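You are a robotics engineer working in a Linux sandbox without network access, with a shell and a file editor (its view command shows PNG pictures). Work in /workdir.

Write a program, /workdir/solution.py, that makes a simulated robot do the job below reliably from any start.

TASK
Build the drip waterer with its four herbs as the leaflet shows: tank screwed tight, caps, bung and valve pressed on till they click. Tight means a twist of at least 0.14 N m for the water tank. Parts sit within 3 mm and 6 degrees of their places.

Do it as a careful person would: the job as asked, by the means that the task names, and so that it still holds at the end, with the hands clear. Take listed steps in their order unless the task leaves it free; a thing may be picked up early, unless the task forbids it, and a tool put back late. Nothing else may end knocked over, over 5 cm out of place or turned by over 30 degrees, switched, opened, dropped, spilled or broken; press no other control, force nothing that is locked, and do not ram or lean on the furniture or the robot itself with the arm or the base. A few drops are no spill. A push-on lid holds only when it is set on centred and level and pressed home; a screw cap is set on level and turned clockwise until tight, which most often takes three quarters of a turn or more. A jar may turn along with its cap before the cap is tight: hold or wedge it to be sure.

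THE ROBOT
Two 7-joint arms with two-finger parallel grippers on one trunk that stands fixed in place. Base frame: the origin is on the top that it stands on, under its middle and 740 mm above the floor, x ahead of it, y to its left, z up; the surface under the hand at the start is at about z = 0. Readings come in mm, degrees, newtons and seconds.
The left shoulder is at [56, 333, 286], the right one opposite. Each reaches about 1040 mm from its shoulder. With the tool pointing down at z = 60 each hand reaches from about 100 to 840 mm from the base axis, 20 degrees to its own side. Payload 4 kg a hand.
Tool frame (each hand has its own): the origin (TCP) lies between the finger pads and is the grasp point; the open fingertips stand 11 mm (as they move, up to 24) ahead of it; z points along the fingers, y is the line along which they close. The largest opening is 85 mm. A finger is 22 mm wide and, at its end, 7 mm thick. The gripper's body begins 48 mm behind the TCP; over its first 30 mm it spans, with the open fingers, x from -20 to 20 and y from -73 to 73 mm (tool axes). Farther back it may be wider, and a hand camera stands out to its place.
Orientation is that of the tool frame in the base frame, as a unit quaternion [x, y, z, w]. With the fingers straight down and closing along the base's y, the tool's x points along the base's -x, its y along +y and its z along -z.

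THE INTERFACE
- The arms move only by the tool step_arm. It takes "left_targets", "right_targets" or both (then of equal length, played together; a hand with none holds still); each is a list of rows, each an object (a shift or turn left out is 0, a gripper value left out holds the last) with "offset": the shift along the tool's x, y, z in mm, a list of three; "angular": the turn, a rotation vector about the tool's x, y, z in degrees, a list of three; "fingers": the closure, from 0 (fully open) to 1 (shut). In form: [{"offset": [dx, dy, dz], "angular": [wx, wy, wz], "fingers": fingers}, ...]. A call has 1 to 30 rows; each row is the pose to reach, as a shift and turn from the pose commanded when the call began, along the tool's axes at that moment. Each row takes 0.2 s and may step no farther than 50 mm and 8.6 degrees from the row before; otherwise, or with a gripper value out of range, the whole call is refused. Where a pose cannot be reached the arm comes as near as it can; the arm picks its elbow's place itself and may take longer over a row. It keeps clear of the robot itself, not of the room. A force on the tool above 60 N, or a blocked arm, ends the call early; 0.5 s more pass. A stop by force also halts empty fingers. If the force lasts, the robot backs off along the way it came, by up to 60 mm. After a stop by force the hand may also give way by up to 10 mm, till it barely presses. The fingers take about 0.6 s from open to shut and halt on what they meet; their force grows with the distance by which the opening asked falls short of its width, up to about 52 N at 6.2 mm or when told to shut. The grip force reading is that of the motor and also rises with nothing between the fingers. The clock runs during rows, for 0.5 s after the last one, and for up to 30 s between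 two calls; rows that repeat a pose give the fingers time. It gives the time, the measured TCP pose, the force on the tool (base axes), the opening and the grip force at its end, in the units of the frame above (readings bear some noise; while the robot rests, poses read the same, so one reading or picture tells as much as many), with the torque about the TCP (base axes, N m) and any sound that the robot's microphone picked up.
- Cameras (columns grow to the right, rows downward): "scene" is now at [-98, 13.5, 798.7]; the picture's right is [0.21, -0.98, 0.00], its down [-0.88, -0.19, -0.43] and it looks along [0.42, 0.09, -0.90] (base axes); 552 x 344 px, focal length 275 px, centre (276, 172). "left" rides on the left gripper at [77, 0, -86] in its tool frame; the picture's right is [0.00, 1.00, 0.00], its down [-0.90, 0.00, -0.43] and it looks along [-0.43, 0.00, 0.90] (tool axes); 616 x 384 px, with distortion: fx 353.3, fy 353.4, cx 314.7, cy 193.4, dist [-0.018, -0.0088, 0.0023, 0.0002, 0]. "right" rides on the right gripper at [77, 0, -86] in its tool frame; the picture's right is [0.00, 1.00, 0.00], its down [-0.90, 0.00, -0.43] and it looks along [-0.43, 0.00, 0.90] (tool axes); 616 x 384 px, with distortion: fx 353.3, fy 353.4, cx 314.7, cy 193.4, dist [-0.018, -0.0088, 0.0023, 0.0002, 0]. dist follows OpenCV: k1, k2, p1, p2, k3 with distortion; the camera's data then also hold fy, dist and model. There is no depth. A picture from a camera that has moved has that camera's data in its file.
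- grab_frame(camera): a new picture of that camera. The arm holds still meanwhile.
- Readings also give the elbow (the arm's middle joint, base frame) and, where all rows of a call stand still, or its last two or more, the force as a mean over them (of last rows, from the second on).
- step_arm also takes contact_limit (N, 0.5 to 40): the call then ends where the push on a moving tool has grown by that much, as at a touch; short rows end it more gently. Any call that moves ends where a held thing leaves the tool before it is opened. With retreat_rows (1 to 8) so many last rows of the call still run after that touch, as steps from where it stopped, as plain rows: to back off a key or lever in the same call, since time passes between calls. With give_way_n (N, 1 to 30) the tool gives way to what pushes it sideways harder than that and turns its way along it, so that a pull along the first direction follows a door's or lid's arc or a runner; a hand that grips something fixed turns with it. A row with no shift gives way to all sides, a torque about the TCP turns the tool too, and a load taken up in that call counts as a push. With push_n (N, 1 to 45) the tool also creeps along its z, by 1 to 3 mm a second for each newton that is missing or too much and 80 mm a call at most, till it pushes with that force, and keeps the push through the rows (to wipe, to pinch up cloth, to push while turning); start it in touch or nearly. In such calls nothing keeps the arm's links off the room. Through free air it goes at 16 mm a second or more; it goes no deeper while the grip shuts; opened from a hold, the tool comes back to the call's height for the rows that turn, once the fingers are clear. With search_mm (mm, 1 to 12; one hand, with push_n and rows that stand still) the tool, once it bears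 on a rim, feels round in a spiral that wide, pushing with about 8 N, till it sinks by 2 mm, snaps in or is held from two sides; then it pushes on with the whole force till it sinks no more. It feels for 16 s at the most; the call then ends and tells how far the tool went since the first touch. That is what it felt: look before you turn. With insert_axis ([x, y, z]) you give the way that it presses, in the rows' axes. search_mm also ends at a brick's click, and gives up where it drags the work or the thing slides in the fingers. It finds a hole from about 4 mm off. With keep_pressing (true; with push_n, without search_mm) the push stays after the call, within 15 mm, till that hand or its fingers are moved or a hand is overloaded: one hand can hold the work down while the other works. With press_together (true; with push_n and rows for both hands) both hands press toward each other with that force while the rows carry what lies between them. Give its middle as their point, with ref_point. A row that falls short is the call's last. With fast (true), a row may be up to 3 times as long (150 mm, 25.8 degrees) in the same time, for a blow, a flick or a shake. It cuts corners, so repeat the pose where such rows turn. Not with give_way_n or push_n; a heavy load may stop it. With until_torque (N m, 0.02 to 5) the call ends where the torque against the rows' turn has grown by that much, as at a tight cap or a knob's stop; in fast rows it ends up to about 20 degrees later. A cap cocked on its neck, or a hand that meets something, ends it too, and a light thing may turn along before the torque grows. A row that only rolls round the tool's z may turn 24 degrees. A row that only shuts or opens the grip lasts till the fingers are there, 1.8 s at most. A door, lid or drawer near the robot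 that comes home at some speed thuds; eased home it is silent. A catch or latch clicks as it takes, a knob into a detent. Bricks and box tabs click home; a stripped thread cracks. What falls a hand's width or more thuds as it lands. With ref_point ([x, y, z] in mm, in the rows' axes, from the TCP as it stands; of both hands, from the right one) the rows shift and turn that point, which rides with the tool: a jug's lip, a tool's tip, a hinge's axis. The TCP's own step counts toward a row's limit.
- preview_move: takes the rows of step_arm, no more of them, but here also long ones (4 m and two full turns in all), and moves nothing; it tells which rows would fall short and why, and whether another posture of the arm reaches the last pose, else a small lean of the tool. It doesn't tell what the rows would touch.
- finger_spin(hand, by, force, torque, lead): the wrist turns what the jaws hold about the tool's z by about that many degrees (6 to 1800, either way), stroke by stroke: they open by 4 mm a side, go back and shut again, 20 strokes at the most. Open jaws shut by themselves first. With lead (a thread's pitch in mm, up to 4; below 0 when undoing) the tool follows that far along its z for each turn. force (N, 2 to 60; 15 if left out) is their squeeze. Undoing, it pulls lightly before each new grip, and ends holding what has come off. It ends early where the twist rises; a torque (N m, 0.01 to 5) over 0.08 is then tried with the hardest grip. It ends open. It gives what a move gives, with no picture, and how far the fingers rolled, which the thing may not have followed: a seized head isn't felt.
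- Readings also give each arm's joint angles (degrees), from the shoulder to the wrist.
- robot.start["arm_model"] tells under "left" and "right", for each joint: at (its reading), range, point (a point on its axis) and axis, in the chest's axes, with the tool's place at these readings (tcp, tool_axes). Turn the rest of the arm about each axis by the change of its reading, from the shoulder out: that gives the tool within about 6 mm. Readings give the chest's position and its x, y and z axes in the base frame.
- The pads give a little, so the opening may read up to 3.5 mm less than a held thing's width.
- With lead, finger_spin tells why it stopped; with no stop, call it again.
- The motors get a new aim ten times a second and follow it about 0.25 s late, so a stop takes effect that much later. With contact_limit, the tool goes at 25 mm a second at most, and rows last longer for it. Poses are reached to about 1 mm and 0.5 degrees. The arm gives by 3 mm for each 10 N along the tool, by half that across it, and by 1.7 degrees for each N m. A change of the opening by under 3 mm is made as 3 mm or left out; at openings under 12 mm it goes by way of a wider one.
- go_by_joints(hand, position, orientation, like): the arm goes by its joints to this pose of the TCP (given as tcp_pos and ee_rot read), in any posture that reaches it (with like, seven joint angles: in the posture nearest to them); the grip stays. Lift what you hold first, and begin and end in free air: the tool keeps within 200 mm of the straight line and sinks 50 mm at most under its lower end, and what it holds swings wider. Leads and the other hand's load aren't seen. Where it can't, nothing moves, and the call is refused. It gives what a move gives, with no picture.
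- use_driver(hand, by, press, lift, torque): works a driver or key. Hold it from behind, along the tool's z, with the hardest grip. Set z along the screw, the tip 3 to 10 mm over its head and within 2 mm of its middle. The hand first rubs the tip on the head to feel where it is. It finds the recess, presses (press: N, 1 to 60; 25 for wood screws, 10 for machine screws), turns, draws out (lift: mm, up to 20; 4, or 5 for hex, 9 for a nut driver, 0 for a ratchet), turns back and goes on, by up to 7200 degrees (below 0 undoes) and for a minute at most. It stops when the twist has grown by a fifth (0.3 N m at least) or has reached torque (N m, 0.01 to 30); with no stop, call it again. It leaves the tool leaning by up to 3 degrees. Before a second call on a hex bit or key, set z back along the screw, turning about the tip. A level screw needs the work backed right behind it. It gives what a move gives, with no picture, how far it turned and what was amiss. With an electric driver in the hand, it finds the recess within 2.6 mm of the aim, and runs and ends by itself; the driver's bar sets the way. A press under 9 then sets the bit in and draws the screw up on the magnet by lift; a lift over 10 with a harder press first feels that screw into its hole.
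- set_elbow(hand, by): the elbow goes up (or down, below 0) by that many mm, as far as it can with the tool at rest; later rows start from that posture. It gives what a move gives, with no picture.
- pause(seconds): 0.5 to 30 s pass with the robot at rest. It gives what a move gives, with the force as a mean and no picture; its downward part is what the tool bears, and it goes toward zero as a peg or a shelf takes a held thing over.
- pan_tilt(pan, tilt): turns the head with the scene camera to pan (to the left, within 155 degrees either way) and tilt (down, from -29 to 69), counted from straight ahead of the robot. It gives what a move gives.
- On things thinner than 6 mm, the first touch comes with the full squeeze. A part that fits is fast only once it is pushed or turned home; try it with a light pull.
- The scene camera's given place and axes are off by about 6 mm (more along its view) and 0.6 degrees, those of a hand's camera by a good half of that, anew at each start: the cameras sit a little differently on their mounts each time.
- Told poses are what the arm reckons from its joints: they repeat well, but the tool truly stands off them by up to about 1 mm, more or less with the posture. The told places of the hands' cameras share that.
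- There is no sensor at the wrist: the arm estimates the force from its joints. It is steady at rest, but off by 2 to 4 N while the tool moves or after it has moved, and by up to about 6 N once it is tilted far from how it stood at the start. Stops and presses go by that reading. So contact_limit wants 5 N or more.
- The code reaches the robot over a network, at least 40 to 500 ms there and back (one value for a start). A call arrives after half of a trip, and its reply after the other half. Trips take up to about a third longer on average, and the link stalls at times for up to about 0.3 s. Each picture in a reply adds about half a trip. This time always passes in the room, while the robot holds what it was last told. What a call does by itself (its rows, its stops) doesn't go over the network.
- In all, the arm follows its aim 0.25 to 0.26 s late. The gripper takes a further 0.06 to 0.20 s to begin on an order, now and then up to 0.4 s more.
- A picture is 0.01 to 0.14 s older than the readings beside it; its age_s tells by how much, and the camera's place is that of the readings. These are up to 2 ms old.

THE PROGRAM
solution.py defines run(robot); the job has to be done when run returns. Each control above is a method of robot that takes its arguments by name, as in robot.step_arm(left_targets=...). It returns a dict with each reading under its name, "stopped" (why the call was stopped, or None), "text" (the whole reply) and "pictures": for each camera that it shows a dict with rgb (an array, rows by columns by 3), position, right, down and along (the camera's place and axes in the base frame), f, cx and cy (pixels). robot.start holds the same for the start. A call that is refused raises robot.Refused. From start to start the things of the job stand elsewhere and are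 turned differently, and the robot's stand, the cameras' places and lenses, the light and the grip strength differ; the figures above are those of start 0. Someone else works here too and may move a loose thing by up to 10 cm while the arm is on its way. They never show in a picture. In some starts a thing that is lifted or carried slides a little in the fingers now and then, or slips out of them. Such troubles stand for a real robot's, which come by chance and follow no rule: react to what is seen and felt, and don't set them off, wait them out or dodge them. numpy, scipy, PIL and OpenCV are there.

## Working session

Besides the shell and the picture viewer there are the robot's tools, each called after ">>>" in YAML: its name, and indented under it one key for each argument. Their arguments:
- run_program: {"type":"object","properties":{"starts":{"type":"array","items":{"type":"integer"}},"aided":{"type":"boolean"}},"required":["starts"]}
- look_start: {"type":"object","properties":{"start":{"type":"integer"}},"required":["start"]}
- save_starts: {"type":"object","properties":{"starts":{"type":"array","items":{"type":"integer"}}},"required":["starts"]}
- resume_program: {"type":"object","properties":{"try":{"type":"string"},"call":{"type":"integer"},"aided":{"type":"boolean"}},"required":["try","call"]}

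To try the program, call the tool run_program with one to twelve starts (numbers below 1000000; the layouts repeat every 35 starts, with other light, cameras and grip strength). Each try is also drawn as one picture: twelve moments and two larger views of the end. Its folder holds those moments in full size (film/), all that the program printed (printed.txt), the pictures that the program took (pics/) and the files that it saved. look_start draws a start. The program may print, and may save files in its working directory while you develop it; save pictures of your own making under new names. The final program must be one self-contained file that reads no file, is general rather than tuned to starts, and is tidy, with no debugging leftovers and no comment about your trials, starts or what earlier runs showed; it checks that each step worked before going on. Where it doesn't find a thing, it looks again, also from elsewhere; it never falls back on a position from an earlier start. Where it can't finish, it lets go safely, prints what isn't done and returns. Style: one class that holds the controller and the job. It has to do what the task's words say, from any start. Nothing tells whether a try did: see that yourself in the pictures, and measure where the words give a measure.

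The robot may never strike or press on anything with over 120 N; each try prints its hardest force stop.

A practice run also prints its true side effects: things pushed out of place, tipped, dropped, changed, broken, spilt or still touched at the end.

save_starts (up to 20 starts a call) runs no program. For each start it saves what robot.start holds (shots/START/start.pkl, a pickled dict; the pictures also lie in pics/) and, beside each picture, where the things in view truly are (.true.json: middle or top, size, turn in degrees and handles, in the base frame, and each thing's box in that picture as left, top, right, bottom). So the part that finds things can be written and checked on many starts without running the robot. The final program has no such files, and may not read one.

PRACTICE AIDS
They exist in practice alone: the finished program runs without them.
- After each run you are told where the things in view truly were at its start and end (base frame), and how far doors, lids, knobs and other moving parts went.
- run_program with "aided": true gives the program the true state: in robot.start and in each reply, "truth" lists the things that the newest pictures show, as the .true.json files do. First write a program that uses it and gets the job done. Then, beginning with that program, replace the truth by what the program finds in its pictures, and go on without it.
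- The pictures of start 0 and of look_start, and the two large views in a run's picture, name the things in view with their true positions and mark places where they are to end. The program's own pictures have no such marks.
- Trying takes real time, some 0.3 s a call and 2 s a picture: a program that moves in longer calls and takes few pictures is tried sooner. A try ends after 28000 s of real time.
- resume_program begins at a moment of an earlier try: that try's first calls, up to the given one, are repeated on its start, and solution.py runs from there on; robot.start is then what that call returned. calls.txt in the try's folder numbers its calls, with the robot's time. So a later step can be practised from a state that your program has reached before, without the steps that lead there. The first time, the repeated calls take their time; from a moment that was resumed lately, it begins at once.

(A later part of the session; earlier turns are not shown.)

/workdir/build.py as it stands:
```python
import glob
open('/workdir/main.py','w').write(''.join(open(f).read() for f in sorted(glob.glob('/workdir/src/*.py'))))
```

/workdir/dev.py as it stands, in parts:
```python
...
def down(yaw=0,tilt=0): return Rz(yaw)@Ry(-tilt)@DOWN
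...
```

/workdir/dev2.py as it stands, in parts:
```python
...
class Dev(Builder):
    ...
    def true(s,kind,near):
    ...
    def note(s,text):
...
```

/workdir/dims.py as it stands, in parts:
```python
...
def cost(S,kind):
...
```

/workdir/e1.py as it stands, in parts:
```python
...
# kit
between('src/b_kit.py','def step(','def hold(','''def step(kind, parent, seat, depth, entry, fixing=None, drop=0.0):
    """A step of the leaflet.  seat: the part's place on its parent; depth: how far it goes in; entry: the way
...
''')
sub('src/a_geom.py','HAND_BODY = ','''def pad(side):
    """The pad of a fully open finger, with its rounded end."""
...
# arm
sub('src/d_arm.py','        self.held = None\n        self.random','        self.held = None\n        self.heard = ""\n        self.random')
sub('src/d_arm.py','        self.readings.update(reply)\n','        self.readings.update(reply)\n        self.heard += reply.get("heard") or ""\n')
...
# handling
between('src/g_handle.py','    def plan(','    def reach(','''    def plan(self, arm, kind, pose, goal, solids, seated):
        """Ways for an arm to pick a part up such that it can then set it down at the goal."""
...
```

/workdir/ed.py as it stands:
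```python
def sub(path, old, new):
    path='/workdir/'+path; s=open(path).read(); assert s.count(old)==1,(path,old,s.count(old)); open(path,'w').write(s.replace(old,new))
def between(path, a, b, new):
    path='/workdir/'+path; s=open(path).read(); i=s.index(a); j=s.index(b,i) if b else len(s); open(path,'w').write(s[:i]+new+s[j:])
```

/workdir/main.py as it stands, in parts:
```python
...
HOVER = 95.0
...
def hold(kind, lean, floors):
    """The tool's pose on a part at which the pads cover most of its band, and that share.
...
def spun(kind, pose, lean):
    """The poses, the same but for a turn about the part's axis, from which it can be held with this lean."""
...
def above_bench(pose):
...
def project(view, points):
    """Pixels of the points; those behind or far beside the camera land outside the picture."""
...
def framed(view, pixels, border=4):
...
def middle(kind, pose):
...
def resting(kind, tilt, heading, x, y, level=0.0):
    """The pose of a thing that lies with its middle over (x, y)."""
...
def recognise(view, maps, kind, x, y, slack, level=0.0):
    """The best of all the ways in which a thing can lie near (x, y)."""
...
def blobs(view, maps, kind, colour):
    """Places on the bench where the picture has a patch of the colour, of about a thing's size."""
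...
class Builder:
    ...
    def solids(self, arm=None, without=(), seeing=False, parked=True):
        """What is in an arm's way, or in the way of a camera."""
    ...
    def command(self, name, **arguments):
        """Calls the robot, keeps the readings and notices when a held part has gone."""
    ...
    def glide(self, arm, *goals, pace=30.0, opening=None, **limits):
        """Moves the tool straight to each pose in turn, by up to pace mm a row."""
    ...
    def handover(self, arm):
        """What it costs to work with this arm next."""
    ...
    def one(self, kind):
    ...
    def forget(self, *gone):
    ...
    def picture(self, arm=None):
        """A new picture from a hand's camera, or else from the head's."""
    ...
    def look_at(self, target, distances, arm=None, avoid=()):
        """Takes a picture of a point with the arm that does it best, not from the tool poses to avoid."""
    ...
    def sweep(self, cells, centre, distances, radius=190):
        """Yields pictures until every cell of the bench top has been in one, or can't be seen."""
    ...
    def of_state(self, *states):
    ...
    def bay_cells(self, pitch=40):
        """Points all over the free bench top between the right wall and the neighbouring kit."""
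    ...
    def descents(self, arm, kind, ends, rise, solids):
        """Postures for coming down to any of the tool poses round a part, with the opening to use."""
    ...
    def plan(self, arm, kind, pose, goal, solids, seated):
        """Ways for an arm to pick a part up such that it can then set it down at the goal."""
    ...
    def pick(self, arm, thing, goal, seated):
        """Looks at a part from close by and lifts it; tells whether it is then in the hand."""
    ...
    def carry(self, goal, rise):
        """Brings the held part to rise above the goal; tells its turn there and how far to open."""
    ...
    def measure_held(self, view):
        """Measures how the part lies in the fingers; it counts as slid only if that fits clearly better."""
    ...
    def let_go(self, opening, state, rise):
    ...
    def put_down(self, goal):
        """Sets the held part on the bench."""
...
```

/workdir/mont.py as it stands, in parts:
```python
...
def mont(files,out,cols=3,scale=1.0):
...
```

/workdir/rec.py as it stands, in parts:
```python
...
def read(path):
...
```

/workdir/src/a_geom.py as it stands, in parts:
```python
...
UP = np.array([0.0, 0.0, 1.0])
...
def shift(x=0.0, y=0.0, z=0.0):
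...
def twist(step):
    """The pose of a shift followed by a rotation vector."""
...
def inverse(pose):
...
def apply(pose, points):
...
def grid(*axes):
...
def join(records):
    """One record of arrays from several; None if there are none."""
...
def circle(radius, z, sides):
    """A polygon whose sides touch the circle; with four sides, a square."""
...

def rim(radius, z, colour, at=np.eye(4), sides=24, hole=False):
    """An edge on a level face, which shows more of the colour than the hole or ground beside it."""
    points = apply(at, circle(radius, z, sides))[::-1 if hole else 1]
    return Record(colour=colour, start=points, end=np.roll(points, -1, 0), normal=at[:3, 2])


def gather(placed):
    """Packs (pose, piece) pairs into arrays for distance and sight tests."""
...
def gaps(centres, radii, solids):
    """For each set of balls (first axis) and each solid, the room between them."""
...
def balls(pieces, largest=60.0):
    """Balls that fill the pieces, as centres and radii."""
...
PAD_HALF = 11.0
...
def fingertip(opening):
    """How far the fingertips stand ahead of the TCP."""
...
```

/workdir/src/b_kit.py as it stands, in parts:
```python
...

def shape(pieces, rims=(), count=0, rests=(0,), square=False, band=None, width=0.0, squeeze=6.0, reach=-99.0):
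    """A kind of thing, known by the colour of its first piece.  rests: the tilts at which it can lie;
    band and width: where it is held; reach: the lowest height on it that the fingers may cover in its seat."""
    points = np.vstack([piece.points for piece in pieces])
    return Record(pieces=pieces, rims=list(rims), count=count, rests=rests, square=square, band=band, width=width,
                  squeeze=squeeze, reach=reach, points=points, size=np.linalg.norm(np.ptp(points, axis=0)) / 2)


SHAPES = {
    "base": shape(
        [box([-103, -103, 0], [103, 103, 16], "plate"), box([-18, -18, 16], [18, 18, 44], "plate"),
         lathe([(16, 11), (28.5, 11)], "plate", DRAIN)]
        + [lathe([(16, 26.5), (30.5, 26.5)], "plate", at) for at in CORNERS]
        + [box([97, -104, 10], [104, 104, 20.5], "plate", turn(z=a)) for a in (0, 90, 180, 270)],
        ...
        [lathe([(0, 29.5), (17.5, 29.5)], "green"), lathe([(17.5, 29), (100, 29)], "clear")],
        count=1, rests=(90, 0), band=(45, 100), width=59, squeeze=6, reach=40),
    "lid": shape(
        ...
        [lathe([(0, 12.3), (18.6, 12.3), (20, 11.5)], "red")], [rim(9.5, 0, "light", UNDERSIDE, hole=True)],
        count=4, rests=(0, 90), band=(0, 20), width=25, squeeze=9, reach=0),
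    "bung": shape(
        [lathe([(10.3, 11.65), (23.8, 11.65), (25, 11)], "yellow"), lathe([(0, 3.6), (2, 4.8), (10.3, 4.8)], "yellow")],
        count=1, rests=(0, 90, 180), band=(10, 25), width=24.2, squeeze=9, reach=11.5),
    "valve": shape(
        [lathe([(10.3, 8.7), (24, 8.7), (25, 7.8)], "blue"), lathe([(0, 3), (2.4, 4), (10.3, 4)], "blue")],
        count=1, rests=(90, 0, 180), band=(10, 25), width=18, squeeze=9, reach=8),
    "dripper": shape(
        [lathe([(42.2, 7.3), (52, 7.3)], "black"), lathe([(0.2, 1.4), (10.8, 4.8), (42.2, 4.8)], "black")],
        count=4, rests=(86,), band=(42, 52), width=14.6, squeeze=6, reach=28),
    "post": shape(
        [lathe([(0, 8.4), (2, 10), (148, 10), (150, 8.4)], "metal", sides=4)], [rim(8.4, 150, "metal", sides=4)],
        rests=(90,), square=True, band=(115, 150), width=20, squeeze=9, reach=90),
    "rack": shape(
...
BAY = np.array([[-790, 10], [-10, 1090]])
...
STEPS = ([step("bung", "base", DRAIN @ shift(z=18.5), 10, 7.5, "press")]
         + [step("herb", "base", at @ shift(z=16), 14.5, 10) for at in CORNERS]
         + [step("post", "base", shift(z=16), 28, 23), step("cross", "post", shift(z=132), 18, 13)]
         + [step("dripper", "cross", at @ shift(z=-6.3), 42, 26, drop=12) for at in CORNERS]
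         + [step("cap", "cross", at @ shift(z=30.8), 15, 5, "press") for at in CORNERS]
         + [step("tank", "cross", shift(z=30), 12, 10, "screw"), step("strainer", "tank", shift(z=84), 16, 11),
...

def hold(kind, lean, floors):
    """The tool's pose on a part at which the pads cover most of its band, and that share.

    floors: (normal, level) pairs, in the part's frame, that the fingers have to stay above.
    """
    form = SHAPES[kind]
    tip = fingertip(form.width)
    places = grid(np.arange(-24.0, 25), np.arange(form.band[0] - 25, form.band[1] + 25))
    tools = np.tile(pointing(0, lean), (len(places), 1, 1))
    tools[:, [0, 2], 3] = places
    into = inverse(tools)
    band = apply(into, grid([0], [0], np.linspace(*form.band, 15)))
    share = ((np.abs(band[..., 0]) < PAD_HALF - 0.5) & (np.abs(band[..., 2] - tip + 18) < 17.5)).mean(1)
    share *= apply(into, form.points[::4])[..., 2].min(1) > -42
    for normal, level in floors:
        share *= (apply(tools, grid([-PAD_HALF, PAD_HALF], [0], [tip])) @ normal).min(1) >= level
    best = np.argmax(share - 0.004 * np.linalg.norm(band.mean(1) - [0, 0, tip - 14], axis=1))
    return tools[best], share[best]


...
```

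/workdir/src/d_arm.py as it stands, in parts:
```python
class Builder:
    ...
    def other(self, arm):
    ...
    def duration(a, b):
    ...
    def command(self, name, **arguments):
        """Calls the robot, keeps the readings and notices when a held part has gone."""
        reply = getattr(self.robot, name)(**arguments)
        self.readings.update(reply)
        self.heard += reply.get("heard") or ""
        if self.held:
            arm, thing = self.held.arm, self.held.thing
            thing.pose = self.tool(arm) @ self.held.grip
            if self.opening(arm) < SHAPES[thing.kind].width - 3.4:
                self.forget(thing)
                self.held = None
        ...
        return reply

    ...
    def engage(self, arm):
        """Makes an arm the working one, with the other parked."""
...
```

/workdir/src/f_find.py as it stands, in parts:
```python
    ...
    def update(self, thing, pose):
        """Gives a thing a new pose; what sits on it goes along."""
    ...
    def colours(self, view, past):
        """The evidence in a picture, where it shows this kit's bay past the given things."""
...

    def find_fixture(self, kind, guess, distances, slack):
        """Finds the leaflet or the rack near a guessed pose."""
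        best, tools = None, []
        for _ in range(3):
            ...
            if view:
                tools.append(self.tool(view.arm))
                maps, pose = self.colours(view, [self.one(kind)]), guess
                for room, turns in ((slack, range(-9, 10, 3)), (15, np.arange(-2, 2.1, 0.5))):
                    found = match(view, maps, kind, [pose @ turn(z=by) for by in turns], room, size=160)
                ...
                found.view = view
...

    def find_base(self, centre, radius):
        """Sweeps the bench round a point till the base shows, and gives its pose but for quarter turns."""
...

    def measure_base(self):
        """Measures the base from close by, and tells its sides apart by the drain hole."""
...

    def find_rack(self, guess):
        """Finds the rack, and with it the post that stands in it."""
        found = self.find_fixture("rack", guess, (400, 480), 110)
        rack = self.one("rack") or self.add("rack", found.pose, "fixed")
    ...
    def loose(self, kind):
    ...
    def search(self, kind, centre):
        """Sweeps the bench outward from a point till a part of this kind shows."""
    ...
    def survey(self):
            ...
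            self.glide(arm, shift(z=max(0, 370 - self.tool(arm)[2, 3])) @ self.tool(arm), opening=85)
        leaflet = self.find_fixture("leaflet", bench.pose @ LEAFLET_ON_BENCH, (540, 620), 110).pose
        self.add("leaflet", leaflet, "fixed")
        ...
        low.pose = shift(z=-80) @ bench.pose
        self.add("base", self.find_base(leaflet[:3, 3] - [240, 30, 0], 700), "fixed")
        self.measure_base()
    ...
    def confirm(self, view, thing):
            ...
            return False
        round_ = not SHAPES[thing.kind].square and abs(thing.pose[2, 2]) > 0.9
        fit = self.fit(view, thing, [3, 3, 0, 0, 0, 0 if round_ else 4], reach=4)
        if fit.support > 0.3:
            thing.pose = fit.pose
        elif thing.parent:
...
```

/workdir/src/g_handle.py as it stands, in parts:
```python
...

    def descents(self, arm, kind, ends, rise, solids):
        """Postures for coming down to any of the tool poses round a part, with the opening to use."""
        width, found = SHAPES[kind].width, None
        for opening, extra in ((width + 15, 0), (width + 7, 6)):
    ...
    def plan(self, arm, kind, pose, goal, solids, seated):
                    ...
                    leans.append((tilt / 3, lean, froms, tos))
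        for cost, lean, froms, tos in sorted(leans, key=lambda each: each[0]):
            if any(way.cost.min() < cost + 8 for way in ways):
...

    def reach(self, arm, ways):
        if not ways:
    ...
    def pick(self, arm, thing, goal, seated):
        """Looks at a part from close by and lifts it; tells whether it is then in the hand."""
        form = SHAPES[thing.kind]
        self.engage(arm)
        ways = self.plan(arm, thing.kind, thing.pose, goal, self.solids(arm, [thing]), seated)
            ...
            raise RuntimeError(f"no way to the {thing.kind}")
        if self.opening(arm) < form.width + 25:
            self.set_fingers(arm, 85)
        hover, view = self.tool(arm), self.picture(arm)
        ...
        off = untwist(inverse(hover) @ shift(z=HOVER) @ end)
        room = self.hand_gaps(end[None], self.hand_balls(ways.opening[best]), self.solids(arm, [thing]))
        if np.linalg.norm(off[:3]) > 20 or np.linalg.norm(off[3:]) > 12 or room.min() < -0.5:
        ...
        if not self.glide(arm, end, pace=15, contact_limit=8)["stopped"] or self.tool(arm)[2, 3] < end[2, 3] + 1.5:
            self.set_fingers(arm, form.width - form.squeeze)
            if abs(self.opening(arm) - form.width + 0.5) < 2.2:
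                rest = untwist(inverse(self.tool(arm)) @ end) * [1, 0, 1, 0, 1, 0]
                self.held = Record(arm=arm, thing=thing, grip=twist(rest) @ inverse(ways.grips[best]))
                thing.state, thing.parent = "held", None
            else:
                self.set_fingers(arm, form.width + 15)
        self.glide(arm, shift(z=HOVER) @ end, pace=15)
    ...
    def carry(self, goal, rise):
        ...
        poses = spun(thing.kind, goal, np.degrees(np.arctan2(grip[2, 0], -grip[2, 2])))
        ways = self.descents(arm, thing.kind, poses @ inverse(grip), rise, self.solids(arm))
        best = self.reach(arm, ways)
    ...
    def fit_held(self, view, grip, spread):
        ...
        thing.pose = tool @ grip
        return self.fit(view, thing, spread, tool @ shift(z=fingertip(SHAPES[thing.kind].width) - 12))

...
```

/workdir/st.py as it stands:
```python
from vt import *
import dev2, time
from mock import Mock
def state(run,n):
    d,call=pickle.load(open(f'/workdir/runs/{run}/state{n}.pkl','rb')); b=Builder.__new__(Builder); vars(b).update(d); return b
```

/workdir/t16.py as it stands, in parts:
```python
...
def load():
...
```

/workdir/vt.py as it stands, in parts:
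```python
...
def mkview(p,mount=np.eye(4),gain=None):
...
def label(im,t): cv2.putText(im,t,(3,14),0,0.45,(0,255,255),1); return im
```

```bash
cd /workdir; cat > src/h_job.py <<'E'

    # --------------------------------------------------------------------- fetching

    def choose(self, things, goal, seated):
        """The cheapest pair of an arm and one of the parts for a move to the goal, with its cost; or None."""
        pairs = []
        for thing in things:
            for arm in sorted(self.arms.values(), key=self.handover):
                if all(cost > self.handover(arm) + 15 for cost, _, _ in pairs):
                    ways = self.plan(arm, thing.kind, thing.pose, goal, self.solids(arm, [thing], parked=False), seated)
                    if ways:
                        pairs.append((ways.cost.min() + self.handover(arm) + 30 * (1 - thing.quality), arm, thing))
        return min(pairs, key=lambda pair: pair[0], default=None)

    def clearings(self, thing, goal):
        """Yields roomy places on the bench for a part on its way to the goal, the handiest first."""
        cells, bench = self.bay_cells(25), self.one("bench")
        above = gaps(cells[:, None] + 200 * UP, np.zeros(1), self.solids(parked=False)).min(1)
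        beside = gaps(cells[:, None] + 30 * UP, np.zeros(1), self.solids(without=[thing, bench], parked=False)).min(1)
        inside = apply(inverse(bench.pose), cells)[:, :2]
        room = np.min([above - 60, beside, np.minimum(inside - BAY[0], BAY[1] - inside).min(1)], axis=0)
        scores = np.minimum(room, 90) - cdist(cells, [goal[:3, 3], thing.pose[:3, 3]]).sum(1) / 20
        for _ in range(12):
            place = cells[np.argmax(scores)]
            scores[np.linalg.norm(cells - place, axis=1) < 90] = -np.inf
            yield place[:2]

    def relay(self, thing, goal):
        """Moves or turns a part on the bench so that an arm can then bring it to the goal."""
        form, start, plans = SHAPES[thing.kind], thing.pose, []
        for x, y in self.clearings(thing, goal):
            for tilt, heading in itertools.product(form.lays, range(0, 360, 90)):
                pose = resting(thing.kind, tilt, heading, x, y)
                there = (tilt or not heading) and self.choose([thing], pose, False)
                if there:
                    thing.pose = pose
                    onward = self.choose([thing], goal, True)
                    thing.pose = start
                    plans.append((there[0] + (onward[0] if onward else 500), there[1], pose))
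                    if onward and not tilt:
                        break
            if sum(plan[0] < 500 for plan in plans) > 1:
                break
        if not plans:
            raise RuntimeError(f"the {thing.kind} is out of reach")
        _, arm, pose = min(plans, key=lambda plan: plan[0])
        if self.pick(arm, thing, pose, False):
            self.put_down(pose)

    def fetch(self, kind, goal):
        """Gets a part of this kind into a hand, held such that it can go to the goal."""
        centre = goal[:3, 3]
        for _ in range(6):
            if not self.loose(kind):
                self.search(kind, centre * [1, 1, 0])
            things = self.loose(kind)
            best = self.choose(things, goal, True)
            thing = best[2] if best else things[self.random.integers(len(things))]
            centre = thing.pose[:3, 3]
            if best is None:
                self.relay(thing, goal)
            elif self.pick(best[1], thing, goal, True):
                return
        raise RuntimeError(f"no {kind} could be picked up")

    # ---------------------------------------------------------------------- fitting

    def push(self, arm, force, **extra):
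        """Presses straight down."""
        return self.command("step_arm", **{arm.hand + "_targets": [{}] * 6}, push_n=force,
                            insert_axis=list(-self.tool(arm)[2, :3]), **extra)

    def locate(self, view, thing):
        """Measures a piece of the waterer anew and gives its pose, or None if it isn't where it was.

        The cross and what it bears can rock on the post; that tilt is given, but not kept.
        """
        frame, rock = shift(*middle(thing.kind, thing.pose)), 1.2 * (thing.kind not in ("base", "post"))
        fit = self.fit(view, thing, [2, 2, 0.7, rock, rock, 0.7 * SHAPES[thing.kind].square], frame, reach=4)
        if fit.support < 0.3:
            return None
        self.update(thing, frame @ twist(fit.change * [1, 1, 0, 0, 0, 1]) @ inverse(frame) @ thing.pose)
        return fit.pose

    def insert(self, step, parent, spin):
        """Lowers the held part into its seat; tells whether the waterer was still there to take it."""
        arm, thing = self.held.arm, self.held.thing
        anchor = self.one("base") if step.parent == "post" else parent
        firm = step.parent != "cross" or step.fixing == "screw"

        def left():
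            return thing.pose[2, 3] - (parent.pose @ step.seat)[2, 3]

        for attempt, aside in enumerate((0, 0, 2.5, -2.5)):
            view = self.picture(arm)
            self.measure_held(view)
            seen = self.locate(view, anchor)
            if seen is None:
                return False
            end = seen @ inverse(anchor.pose) @ parent.pose @ step.seat @ spin @ inverse(self.held.grip)
            end = shift(*aside * np.cross(UP, end[:3, 1])) @ end
            self.glide(arm, shift(z=step.depth + 4) @ end, pace=10)
            self.glide(arm, shift(z=step.drop - 1.5) @ end, pace=3, contact_limit=6)
            self.note(f"left {left():.1f}")
            if firm and left() > 1.5:
                self.push(arm, 12, **({"search_mm": 3} if attempt and left() > step.entry + 1 else {}))
                self.note(f"pushed, left {left():.1f}")
            if left() < step.entry:
                return True
            self.glide(arm, shift(z=step.depth + 12) @ end, pace=4)
        raise RuntimeError(f"the {thing.kind} doesn't go in")

    def press(self, arm, forces):
        """Pushes harder and harder till a snap has been heard, then eases off."""
        for force in forces:
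            if "snap" not in self.heard:
                self.push(arm, force)
                self.note(f"pressed {force}")
        self.push(arm, 8)
        self.note("eased")

    def press_on_top(self, arm, thing):
        """Presses a part home with the shut fingertips."""
        tool, top = self.tool(arm), apply(thing.pose, UP[None] * SHAPES[thing.kind].points.max(0))[0]
        low = np.clip(-5 * tool[2, 0], -1, 1) * PAD_HALF
        end = shift(*top - apply(tool, np.array([[low, 0, fingertip(0)]]))[0]) @ tool
        self.glide(arm, shift(z=12) @ end, pace=10, opening=0)
        self.glide(arm, shift(z=-6) @ end, pace=3, contact_limit=6)
        self.press(arm, (25, 35, 45, 45))
        self.glide(arm, shift(z=30) @ end, pace=10)
        self.glide(arm, tool, opening=SHAPES[thing.kind].width + 15)

    def screw(self, arm):
        held, self.held = self.held, None
        self.command("finger_spin", hand=arm.hand, by=720, force=20, torque=0.22, lead=3)
        self.note("spun")
        self.held = held

    def sits(self, arm, thing):
        """Tells whether a part shows in its seat, from here or else from two more places."""
        view, tools = self.picture(arm), []
        for _ in range(3):
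            if view:
                fit = self.fit(view, thing, [1.5, 1.5, 3, 1.5, 1.5, 0.5 * SHAPES[thing.kind].square], reach=5)
                if fit.support > 0.38:
                    return True
                tools.append(self.tool(view.arm))
            view = self.look_at(middle(thing.kind, thing.pose), (220, 280), avoid=tools)
        return False

    def install(self, step):
        """Carries out one step of the leaflet; tells whether it is done."""
        parent = self.one(step.parent)
        goal = shift(z=step.drop) @ parent.pose @ step.seat
        if not self.held:
            self.fetch(step.kind, goal)
        arm, thing = self.held.arm, self.held.thing
        spin, opening = self.carry(goal, step.depth - step.drop + 20)
        self.heard = ""
        if not self.insert(step, parent, spin):
            self.find_again(arm)
            return False
        if step.fixing == "press":
            self.press(arm, (20, 27, 34))
        elif step.fixing == "screw":
            self.screw(arm)
        self.let_go(opening, "seated", 60)
        thing.pose, thing.parent = parent.pose @ step.seat @ spin, parent
        if not self.sits(arm, thing):
            self.forget(thing)
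            raise RuntimeError(f"the {thing.kind} isn't in its seat")
        if step.fixing == "press" and "snap" not in self.heard:
            self.press_on_top(arm, thing)
        return True

    def find_again(self, arm):
        """Finds the waterer, as far as it is built, after it has been moved."""
        base, built = self.one("base"), self.of_state("seated")
        self.glide(arm, shift(z=60) @ self.tool(arm))
        SHAPES["waterer"] = shape([moved(piece, inverse(base.pose) @ thing.pose)
                                   for thing in [base] + built for piece in SHAPES[thing.kind].pieces])
        found = self.find_fixture("waterer", base.pose, (540, 620), 130, 45, [base] + built)
        self.update(base, found.pose)
        self.update(base, self.fit(found.view, base, [8, 8, 0, 0, 0, 3], reach=10).pose)

    def build(self, steps):
        for step in steps:
            for _ in range(5):
                try:
                    if self.install(step):
                        break
                except RuntimeError as trouble:
                    print(trouble)
            else:
                return False
        return True
E
cat > e2.py <<'E'
from ed import *
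sub('src/a_geom.py','def rim(','''def moved(piece, pose):
    return Record(**{**vars(piece), "points": apply(pose, piece.points), "frame": pose @ piece.frame})


def rim(''')
between('src/f_find.py','    def find_fixture(','        best, tools','''    def find_fixture(self, kind, guess, distances, slack, swivel, past):
        """Finds a large thing within slack mm and swivel degrees of a guessed pose, looking past known things."""
''')
sub('src/f_find.py','self.colours(view, [self.one(kind)]), guess','self.colours(view, past), guess')
sub('src/f_find.py','(slack, range(-9, 10, 3))','(slack, range(-swivel, swivel + 1, 3))')
sub('src/f_find.py','self.find_fixture("rack", guess, (400, 480), 110)','self.find_fixture("rack", guess, (400, 480), 110, 9, [self.one("rack")])')
sub('src/f_find.py','(540, 620), 110).pose','(540, 620), 110, 9, []).pose')
between('src/f_find.py','    def find_base(','    def measure_base','''    def find_base(self, centre):
        """Sweeps the bench outward from a point till the base shows, and gives its pose but for quarter turns."""
        for view in self.sweep(self.bay_cells(), centre, (520, 600)):
            maps = self.colours(view, self.of_state("loose"))
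            for place in blobs(view, maps, "base", "plate")[:2]:
                found = recognise(view, maps, "base", *place[:2], 70)
                if found.shown > 0.7 and found.quality > 0.5:
                    return found.pose
        raise RuntimeError("the base wasn't found")

''')
sub('src/f_find.py','[240, 30, 0], 700)','[240, 30, 0])')
sub('src/f_find.py','''        round_ = not SHAPES[thing.kind].square and abs(thing.pose[2, 2]) > 0.9
        fit = self.fit(view, thing, [3, 3, 0, 0, 0, 0 if round_ else 4], reach=4)
''','''        round_ = not SHAPES[thing.kind].square and abs(thing.pose[2, 2]) > 0.9
        fit = self.fit(view, thing, [1.5, 1.5, 0, 0, 0, 0.3] if thing.parent else [3, 3, 0, 0, 0, 4 * (not round_)],
                       reach=4)
''')
sub('src/b_kit.py','def shape(pieces, rims=(), count=0, rests=(0,), square=False, band=None, width=0.0, squeeze=6.0, reach=-99.0):\n    """A kind of thing, known by the colour of its first piece.  rests: the tilts at which it can lie;\n    band and width: where it is held; reach: the lowest height on it that the fingers may cover in its seat."""',
'def shape(pieces, rims=(), count=0, rests=(0,), lays=(0,), square=False, band=None, width=0.0, squeeze=6.0, reach=0.0):\n    """A kind of thing.  rests: the tilts at which it can lie; lays: those at which it may be put down;\n    band and width: where it is held; reach: the lowest height on it that the fingers may cover in its seat."""')
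sub('src/b_kit.py','rests=rests, square=square, band=band, width=width,\n                  squeeze=squeeze, reach=reach, points=points, size=','rests=rests, lays=lays, square=square, band=band,\n                  width=width, squeeze=squeeze, reach=reach, points=points,\n                  size=')
sub('src/b_kit.py','rests=(90, 0), band=(45','rests=(90, 0), lays=(0, 90), band=(45')
sub('src/b_kit.py','rests=(0, 90), band=(0, 20), width=25, squeeze=9, reach=0','rests=(0, 90), lays=(0, 90), band=(0, 20), width=25, squeeze=9')
sub('src/b_kit.py','rests=(0, 90, 180), band','rests=(0, 90, 180), lays=(90,), band')
sub('src/b_kit.py','rests=(90, 0, 180), band','rests=(90, 0, 180), lays=(90,), band')
sub('src/b_kit.py','rests=(86,), band','rests=(86,), lays=(86,), band')
sub('src/b_kit.py','rests=(90,), square=True','rests=(90,), lays=(90,), square=True')
E
python3 e2.py; python3 build.py; cat > t27.py <<'E'
from st import *
for run,n in(('018_start5',7),('018_start0',15)):
    b=state(run,n); b.heard=''; st=STEPS[n]; goal=shift(z=st.drop)@b.one(st.parent).pose@st.seat
    print(run,[(t.kind,middle(t.kind,t.pose).round().tolist()) for t in b.loose(st.kind)],goal[:3,3])
    for th in b.loose(st.kind):
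        t=time.time(); r=b.choose([th],goal,True); print(r and (r[0],r[1].hand),'%.1fs'%(time.time()-t))
    b.pick=lambda arm,th,pose,s:print('relay',arm.hand,pose[:3,3],pose[:3,2])
    t=time.time()
    try: b.relay(th,goal)
    except RuntimeError as e: print(e)
    print('%.1fs'%(time.time()-t))
E
python3 t27.py; python3 - <<'E'
import json,glob
for s in range(35):
    for f in glob.glob(f'/workdir/shots/{s}/pics/*.true.json'):
        for t in json.load(open(f))['things']:
            if t['name'] in('drain bung','air valve'): print(s,t['name'],t['centre'],t['tilt'],end='; ')
E
```

```text
018_start5 [('dripper', [220.0, -303.0, 6.0]), ('dripper', [224.0, -569.0, 6.0]), ('dripper', [331.0, -554.0, 6.0]), ('dripper', [496.0, -527.0, 6.0])] [ 250.3 -208.3  153.7]
None 0.4s
(np.float64(56.32847480534472), 'right') 0.4s
(np.float64(53.89429671230438), 'right') 0.4s
None 0.3s
the dripper is out of reach
26.7s
018_start0 [('tank', [375.0, 356.0, 29.0])] [240.9 161.2 178. ]
None 0.0s
relay left [ 52.5 567.5   0. ] [0. 0. 1.]
33.1s
25 drain bung [229.0, -819.0, 13.0] 0; 25 drain bung [229.0, -819.0, 13.0] 0; 25 drain bung [229.0, -819.0, 13.0] 0; 33 air valve [448.0, -105.0, 9.0] 90; 33 air valve [448.0, -105.0, 9.0] 90; 33 air valve [448.0, -105.0, 9.0] 90; 
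```

```bash
cd /workdir; cat > t28.py <<'E'
from st import *
def topview(b,extra=(),path='tmp/a.png',sc=0.8):
    im=np.full((int(1000*sc),int(1700*sc),3),255,np.uint8); px=lambda P:np.c_[(750-P[:,1])*sc,(850-P[:,0])*sc].astype(np.int32)
    P=[(t.kind,t.pose,p) for t in b.things for p in SHAPES[t.kind].pieces]+[('r',np.eye(4),p) for p in MAST+sum([a.column for a in b.arms.values()],[])]
    for k,pose,p in P: cv2.polylines(im,[cv2.convexHull(px(apply(pose,p.points)))],True,(0,0,0) if k not in('dripper','tank') else (0,0,255))
    for x in extra: cv2.circle(im,tuple(px(np.array([x]))[0].tolist()),5,(255,0,0),-1)
    return im
if __name__=='__main__':
  ims=[]
  for run,n in(('018_start5',7),('018_start0',15)):
    b=state(run,n); st=STEPS[n]; goal=shift(z=st.drop)@b.one(st.parent).pose@st.seat
    for th in b.loose(st.kind):
        for arm in b.arms.values():
            sol=b.solids(arm,[th],parked=False); out=''
            for lean in range(-165,181,15):
                f=spun(th.kind,th.pose,lean)
                if len(f):
                    g,sh=hold(th.kind,lean,[above_bench(f[0])]); p=sh>.3 and b.descents(arm,th.kind,f@g,HOVER,sol)
                    out+=f' {lean}:{p.cost.min():.0f}' if p else ''
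            print(th.pose[:3,3],arm.hand,out)
    for arm in b.arms.values():
        out=''; sol=b.solids(arm,[th],parked=False)
        for lean in range(-90,91,15):
            f=spun(th.kind,goal,lean); g,sh=hold(th.kind,lean,[(UP,SHAPES[th.kind].reach)]); p=sh>.3 and b.descents(arm,th.kind,f@g,45,sol)
            out+=f' {lean}:{p.cost.min():.0f}' if p else ''
        print('place',arm.hand,out)
    ims.append(topview(b,list(b.clearings(th,goal)),sc=0.55))
  cv2.imwrite('tmp/a.png',np.vstack(ims))
E
python3 t28.py
```

```text
[ 212.1 -327.4    4.4] right 
[ 212.1 -327.4    4.4] left  90:10
[ 219.5 -543.2    4.4] right  -90:5 -75:14 75:13 90:5
[ 219.5 -543.2    4.4] left 
[ 328.  -528.     4.4] right  -135:11 -120:8 -105:5 -90:5 -75:8 75:8 90:5 105:5 120:8 135:11
[ 328.  -528.     4.4] left  -135:8 135:8
[ 520.5 -517.7    4.4] right 
[ 520.5 -517.7    4.4] left 
place right  -90:7 -75:7 -60:7 -45:7 -30:7 -15:6 0:5 15:6 30:6 45:7 60:7 75:7 90:6
place left  -75:11 -60:6 -45:7 -30:7 -15:7 0:7 15:7 30:7 45:7 60:7
[424.6 350.6  29.5] right 
[424.6 350.6  29.5] left  -120:6 -105:5 -90:4 90:4 105:4 120:5
place right  -90:5 -75:3 -60:2 -45:3 -30:2 -15:3 0:3 15:3 30:2 45:3 60:2 75:3 90:6
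place left  -90:3 -75:2 -60:3 -45:2 -30:2 -15:2 0:2 15:2 30:2 45:2 60:2 75:3 90:4
```

View /workdir/tmp/a.png

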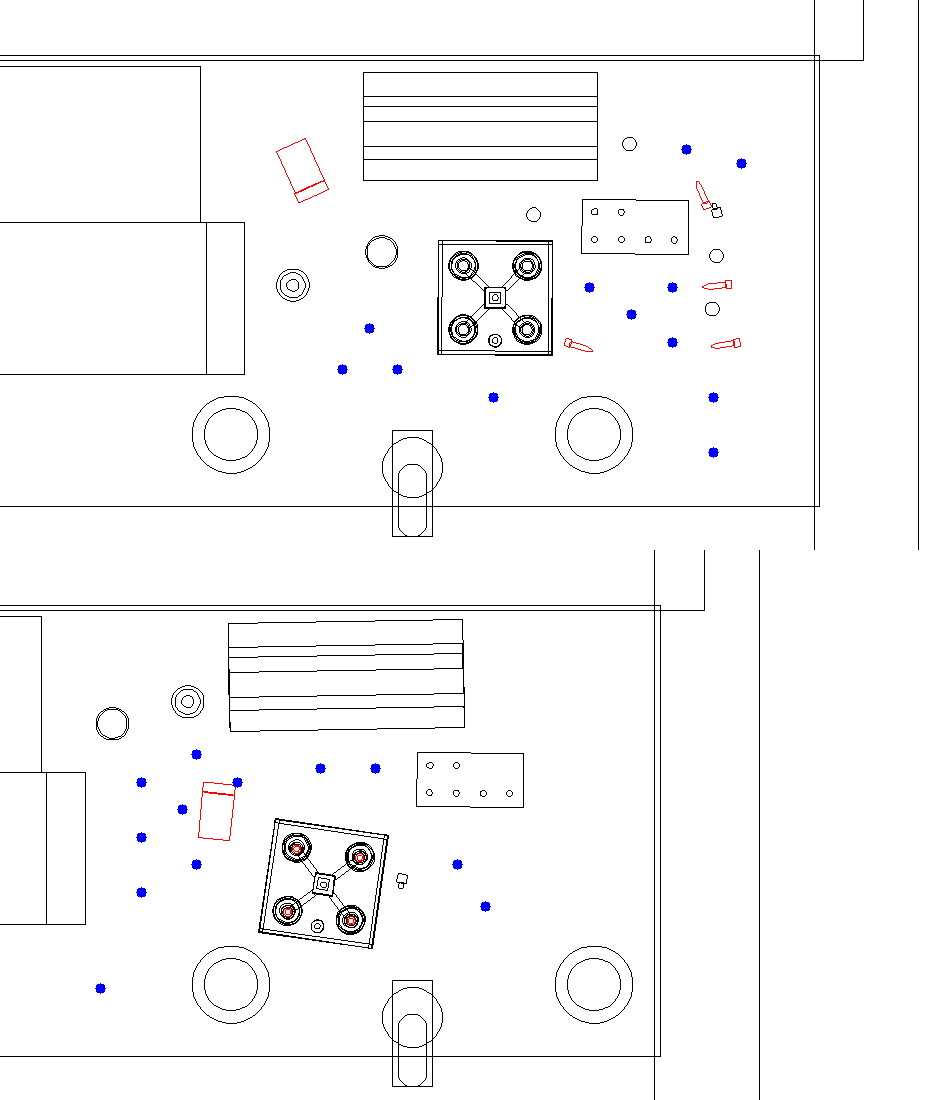

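```bash
cd /workdir; cat > t29.py <<'E'
from st import *
import rec
st,L=rec.read('runs/018_start5'); ims=[]; P=np.array([[490,-535,6.]])
for i,(n,k,r) in enumerate([('s',0,st)]+L):
    if isinstance(r,dict) and r.get('pictures'):
        for c,p in r['pictures'].items():
            v=mkview(p); u=project(v,P)
            if framed(v,u,20)[0]:
                d=np.linalg.norm(v.camera[:3,3]-P); h=int(70*v.focal[0]/d); x,y=u[0].astype(int)
                im=cv2.resize(cv2.getRectSubPix(p['rgb'][...,::-1].copy(),(2*h,2*h),(int(x),int(y))),(240,240),interpolation=cv2.INTER_CUBIC); ims.append(label(im,f'{i} {c}'))
mont(ims[:12],'tmp/a.png',6)
E
python3 t29.py
```

```text
(no output)
```

View /workdir/tmp/a.png

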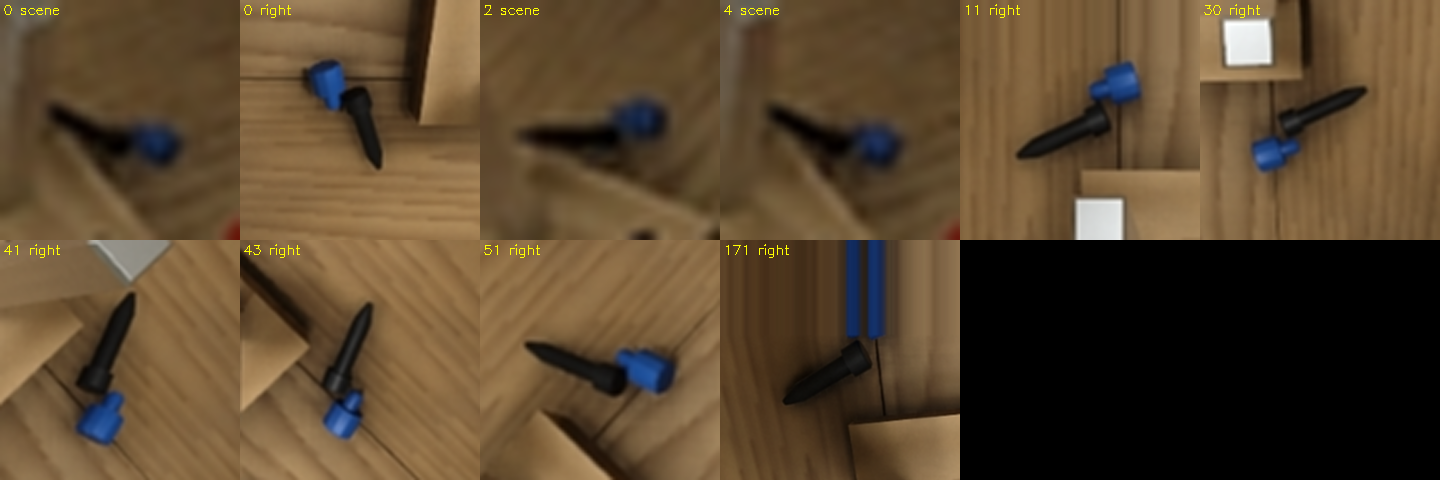

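```bash
cd /workdir; cat > e3.py <<'E'
from ed import *
import re
between('src/b_kit.py','def shape(','SHAPES = {','''def shape(pieces, rims=(), count=0, rests=(0,), lays=(0,), square=False, grasps=(), squeeze=9.0, reach=0.0):
    """A kind of thing.

    rests: the tilts at which it can lie; lays: those at which it may be put down; grasps: the bands (lowest and
    highest place, width) by which it can be held, the first for fitting it; reach: the lowest height on it that
    the fingers may cover in its seat.
    """
    points = np.vstack([piece.points for piece in pieces])
    return Record(pieces=pieces, rims=list(rims), count=count, rests=rests, lays=lays, square=square, grasps=grasps,
                  squeeze=squeeze, reach=reach, points=points, size=np.linalg.norm(np.ptp(points, axis=0)) / 2)


''')
p='/workdir/src/b_kit.py'; s=open(p).read()
s=re.sub(r'band=\(([\d.]+), ([\d.]+)\), width=([\d.]+)',r'grasps=[(\1, \2, \3)]',s).replace(', squeeze=9,',',').replace(', squeeze=9)',')')
s=s.replace('grasps=[(42, 52, 14.6)]','grasps=[(42, 52, 14.6), (14, 32, 9.6)]').replace('grasps=[(10, 25, 18)]','grasps=[(10, 25, 18), (19, 37, 18)]').replace('grasps=[(45, 100, 59)]','grasps=[(45, 100, 59), (18, 50, 59)]')
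open(p,'w').write(s)
between('src/b_kit.py','def hold(','    tools = np.tile','''def hold(kind, grasp, lean, floors):
    """The tool's pose on a part at which the pads cover most of a grasp's band, and that share.

    floors: (normal, level) pairs, in the part's frame, that the fingers have to stay above.
    """
    form, (low, high, width) = SHAPES[kind], grasp
    tip = fingertip(width)
    places = grid(np.arange(-24.0, 25), np.arange(low - 25, high + 25))
''')
sub('src/b_kit.py','np.linspace(*form.band, 15)','np.linspace(low, high, 15)')
sub('src/d_arm.py','SHAPES[thing.kind].width - 3.4','self.held.width - 3.4')
g='src/g_handle.py'
sub(g,'def descents(self, arm, kind, ends','def descents(self, arm, width, ends')
sub(g,'width, found = SHAPES[kind].width, None','found = None')
between(g,'        for cost, lean, froms, tos in sorted','    def reach(','''        for grasp in form.grasps[:1 if seated else None]:
            for cost, lean, froms, tos in sorted(leans, key=lambda each: each[0]):
                if any(way.cost.min() < cost + 8 for way in ways):
                    break
                floors = [above_bench(froms[0]), (UP, form.reach) if seated else above_bench(tos[0])]
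                grip, share = hold(kind, grasp, lean, floors)
                picks = share > 0.3 and self.descents(arm, grasp[2], froms @ grip, HOVER, solids)
                places = picks and self.descents(arm, grasp[2], tos @ grip, 45, solids)
                if places:
                    onward = (self.duration(picks.joints, places.joints) + places.cost).min(1)
                    picks.cost += cost + onward + 25 * (1 - share)
                    picks.spins, picks.grips = inverse(pose) @ froms[picks.index], np.tile(grip, (len(onward), 1, 1))
                    picks.widths = np.full(len(onward), grasp[2])
                    ways.append(picks)
            if ways:
                break
        return join(ways)

''')
sub(g,'''        form = SHAPES[thing.kind]
        self.engage(arm)''','''        self.engage(arm)''')
sub(g,'''        if self.opening(arm) < form.width + 25:
''','''        width = ways.widths[best]
        if self.opening(arm) < width + 25:
''')
sub(g,'form.width - form.squeeze','width - SHAPES[thing.kind].squeeze')
sub(g,'- form.width + 0.5','- width + 0.5')
sub(g,'Record(arm=arm, thing=thing, grip=','Record(arm=arm, thing=thing, width=width, grip=')
sub(g,'form.width + 15','ways.opening[best]')
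sub(g,'self.descents(arm, thing.kind, poses','self.descents(arm, self.held.width, poses')
sub(g,'fingertip(SHAPES[thing.kind].width)','fingertip(self.held.width)')
h='src/h_job.py'
sub(h,'''        self.glide(arm, shift(z=30) @ end, pace=10)
        self.glide(arm, tool, opening=SHAPES[thing.kind].width + 15)
''','''        self.glide(arm, shift(z=15) @ end, tool, pace=10)
''')
between(h,'    def relay(','    def fetch(','''    def onward(self, thing, pose, goal):
        """What it would cost to bring a part from this pose to the goal, if need be by standing it up."""
        start, thing.pose = thing.pose, pose
        way, extra = self.choose([thing], goal, True), 0
        if not way and pose[2, 2] < 0.9 and 0 in SHAPES[thing.kind].lays:
            way, extra = self.choose([thing], resting(thing.kind, 0, 0, *middle(thing.kind, pose)[:2]), False), 60
        thing.pose = start
        return way[0] + extra if way else 1000

    def relay(self, thing, goal, seated=True):
        """Moves or turns a part on the bench, if seated such that it can then go to the goal; tells if it can."""
        plans = []
        for x, y in self.clearings(thing, goal):
            for tilt, heading in itertools.product(SHAPES[thing.kind].lays, range(0, 360, 90)):
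                pose = resting(thing.kind, tilt, heading, x, y)
                there = (tilt or not heading) and self.choose([thing], pose, False)
                if there:
                    plans.append((there[0] + (seated and self.onward(thing, pose, goal)), there[1], pose))
                    if plans[-1][0] < 100 and not tilt:
                        break
            if sum(plan[0] < 1000 for plan in plans) > 2:
                break
        if plans:
            _, arm, pose = min(plans, key=lambda plan: plan[0])
            if self.pick(arm, thing, pose, False):
                self.put_down(pose)
        return bool(plans)

    def make_room(self, thing):
        """Moves the nearest loose neighbour away from a part."""
        centres, radii = balls(SHAPES[thing.kind].pieces)
        others = [other for other in self.of_state("loose") if other is not thing and not other.parent]
        rooms = [gaps(apply(thing.pose, centres)[None], radii,
                      gather([(other.pose, piece) for piece in SHAPES[other.kind].pieces])).min() for other in others]
        for number in np.argsort(rooms)[:2]:
            if rooms[number] < 80 and self.relay(others[number], others[number].pose, False):
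                return
        raise RuntimeError(f"the {thing.kind} is out of reach")

''')
sub(h,'''            if best is None:
                self.relay(thing, goal)
            elif self.pick(best[1], thing, goal, True):
                return
''','''            if best and self.pick(best[1], thing, goal, True):
                return
            if not best and not self.relay(thing, goal):
                self.make_room(thing)
''')
sub(h,'''        scores = np.minimum(room, 90) - cdist(cells, [goal[:3, 3], thing.pose[:3, 3]]).sum(1) / 20
''','''        scores = np.minimum(room, 90) - cdist(cells, [goal[:3, 3], thing.pose[:3, 3]]).sum(1) / 20
''')
E
python3 e3.py; python3 build.py; grep -n "count=\|rests=" src/b_kit.py | cut -c1-140; sed -n 1,40p aided.py; cat lib0.py | head -30
```

```text
12:def shape(pieces, rims=(), count=0, rests=(0,), lays=(0,), square=False, grasps=(), squeeze=9.0, reach=0.0):
20:    return Record(pieces=pieces, rims=list(rims), count=count, rests=rests, lays=lays, square=square, grasps=grasps,
41:        count=1, square=True, grasps=[(8, 30, 38.4)], reach=14),
44:        count=1, rests=(90, 0), lays=(0, 90), grasps=[(45, 100, 59), (18, 50, 59)], squeeze=6, reach=40),
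49:        count=1, grasps=[(18, 30, 21.4)], squeeze=7, reach=19),
54:        count=4, grasps=[(38.5, 46, 50)], squeeze=4, reach=18),
58:        count=1, grasps=[(16, 31, 59)], squeeze=5, reach=17.5),
61:        count=4, rests=(0, 90), lays=(0, 90), grasps=[(0, 20, 25)]),
64:        count=1, rests=(0, 90, 180), lays=(90,), grasps=[(10, 25, 24.2)], reach=11.5),
67:        count=1, rests=(90, 0, 180), lays=(90,), grasps=[(10, 25, 18), (19, 37, 18)], reach=8),
70:        count=4, rests=(86,), lays=(86,), grasps=[(42, 52, 14.6), (14, 32, 9.6)], squeeze=6, reach=28),
73:        rests=(90,), lays=(90,), square=True, grasps=[(115, 150, 20)], reach=90),
"""dev: truth-fed stand-in for the survey"""
from main import *
from rec import Rec
import pickle
np.set_printoptions(precision=1,suppress=True,linewidth=200)
NAMES={'waterer base':'base','square post':'post','pipe cross':'cross','potted herb':'herb','dripper':'dripper','tank strainer':'strainer','tank lid':'lid','dripper cap':'cap','water tank':'tank','drain bung':'bung','air valve':'valve'}
def truth_list(r):
    T=r.get('truth') or []
    return T['things'] if isinstance(T,dict) else T
def tpose(t):
    k=NAMES[t['name']]; yaw=t['yaw']+(90 if k=='base' else -90 if t['tilt']>45 else 0)
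    return k,resting(k,t['tilt'],yaw,*t['centre'][:2],level=4 if k=='post' else 0)
class Aided(Builder):
    def absorb(s):
        for t in truth_list(s.truth):
            if t['name'] not in NAMES or t['foot_top_z'][0]>8: continue
            k,p=tpose(t); c=middle(k,p)
            same=[x for x in s.things if x.kind==k and (SHAPES[k].count<=1 or np.linalg.norm((middle(k,x.pose)-c)[:2])<20)]
            if not same and len([x for x in s.things if x.kind==k])<max(SHAPES[k].count,1): s.add(k,p,'fixed' if k=='base' else 'loose')
    def picture(s,arm=None):
        rr=s.robot; box={}
        class P:
            def grab_frame(_,camera): box['r']=rr.grab_frame(camera=camera); return box['r']
        s.robot=P(); v=Builder.picture(s,arm); s.robot=rr; s.truth=box['r']; v.n=rr.n; return v
    def fit(s,view,thing,spread,frame=None,reach=3.0):
        f=Builder.fit(s,view,thing,spread,frame,reach)
        if not hasattr(s,'ff'): s.ff=open('fits.pkl','wb')
        pickle.dump(Record(n=view.n,kind=thing.kind,state=thing.state,pose=thing.pose,spread=spread,frame=frame,reach=reach,fit=f,solids=s.solids(view.arm,[thing],seeing=True),camera=view.camera,hand=view.arm.hand,tool=s.tool(view.arm),opening=s.opening(view.arm),true=s.true(thing.kind,middle(thing.kind,thing.pose))),s.ff); s.ff.flush()
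        return f
    def setup(s):
        s.truth=s.robot.start; s.absorb(); post=s.one('post').pose[:3,3]*[1,1,0]
        s.add('bench',shift(*post+[272,-282,0]),'fixed'); s.add('rack',shift(*post+[-26.5,47,0]),'fixed'); s.add('leaflet',shift(*post+[45,330,0]),'fixed')
        s.command('pan_tilt',pan=150,tilt=0); s.picture(); s.absorb()
        for a in s.arms.values(): s.rise(a,380)
        for v in s.sweep(s.bay_cells(),(500,600)):
            s.absorb()
            if len(s.things)>=23: break
        s.park(s.arms['left']); s.working=s.arms['right']
    def true(s,kind,near):
        T=[t for t in truth_list(s.truth) if NAMES.get(t['name'])==kind]
import numpy as np, cv2, pickle
from scipy.spatial.transform import Rotation as Rot
def ray(p,u,v):
    K=np.array([[p['f'],0,p['cx']],[0,p.get('fy',p['f']),p['cy']],[0,0,1.]])
    d=np.array(p.get('dist',np.zeros(5)),float)
    q=cv2.undistortPoints(np.array([[[u,v]]],float),K,d)[0,0]
    r=q[0]*np.array(p['right'])+q[1]*np.array(p['down'])+np.array(p['along'])
    return r/np.linalg.norm(r)
def hit(p,u,v,z=0):
    r=ray(p,u,v); o=np.array(p['position']); return o+r*(z-o[2])/r[2]
def load(s): return pickle.load(open(f'/workdir/shots/{s}/start.pkl','rb'))
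def proj(p,X):
    X=np.asarray(X,float)-np.array(p['position'])
    x=X@np.array(p['right']);y=X@np.array(p['down']);z=X@np.array(p['along'])
    x=x/z;y=y/z
    k1,k2,p1,p2,k3=p.get('dist',np.zeros(5))
    r2=x*x+y*y; g=1+k1*r2+k2*r2*r2
    return np.stack([p['f']*(x*g+2*p1*x*y+p2*(r2+2*x*x))+p['cx'],p.get('fy',p['f'])*(y*g+p1*(r2+2*y*y)+2*p2*x*y)+p['cy']],-1)
def ortho(p,x0,x1,y0,y1,res,z=0):
    xs=np.arange(x1,x0,-res);ys=np.arange(y1,y0,-res)
    X=np.stack(list(np.meshgrid(xs,ys,indexing='ij'))+[np.full((len(xs),len(ys)),z)],-1)
    uv=proj(p,X).astype(np.float32)
    return cv2.remap(p['rgb'][...,::-1],uv[...,0],uv[...,1],cv2.INTER_CUBIC)
def plane(p,O,ex,ey,u0,u1,v0,v1,res,grid=10,gam=0.6):
    us=np.arange(u0,u1,res);vs=np.arange(v0,v1,res)
    X=np.array(O,float)+us[None,:,None]*np.array(ex,float)+vs[:,None,None]*np.array(ey,float)
    uv=proj(p,X).astype(np.float32)
    im=cv2.remap(np.ascontiguousarray(p['rgb'][...,::-1]),uv[...,0],uv[...,1],cv2.INTER_CUBIC)
    im=(255*(im/255.)**gam).astype('uint8')
    if grid:
```

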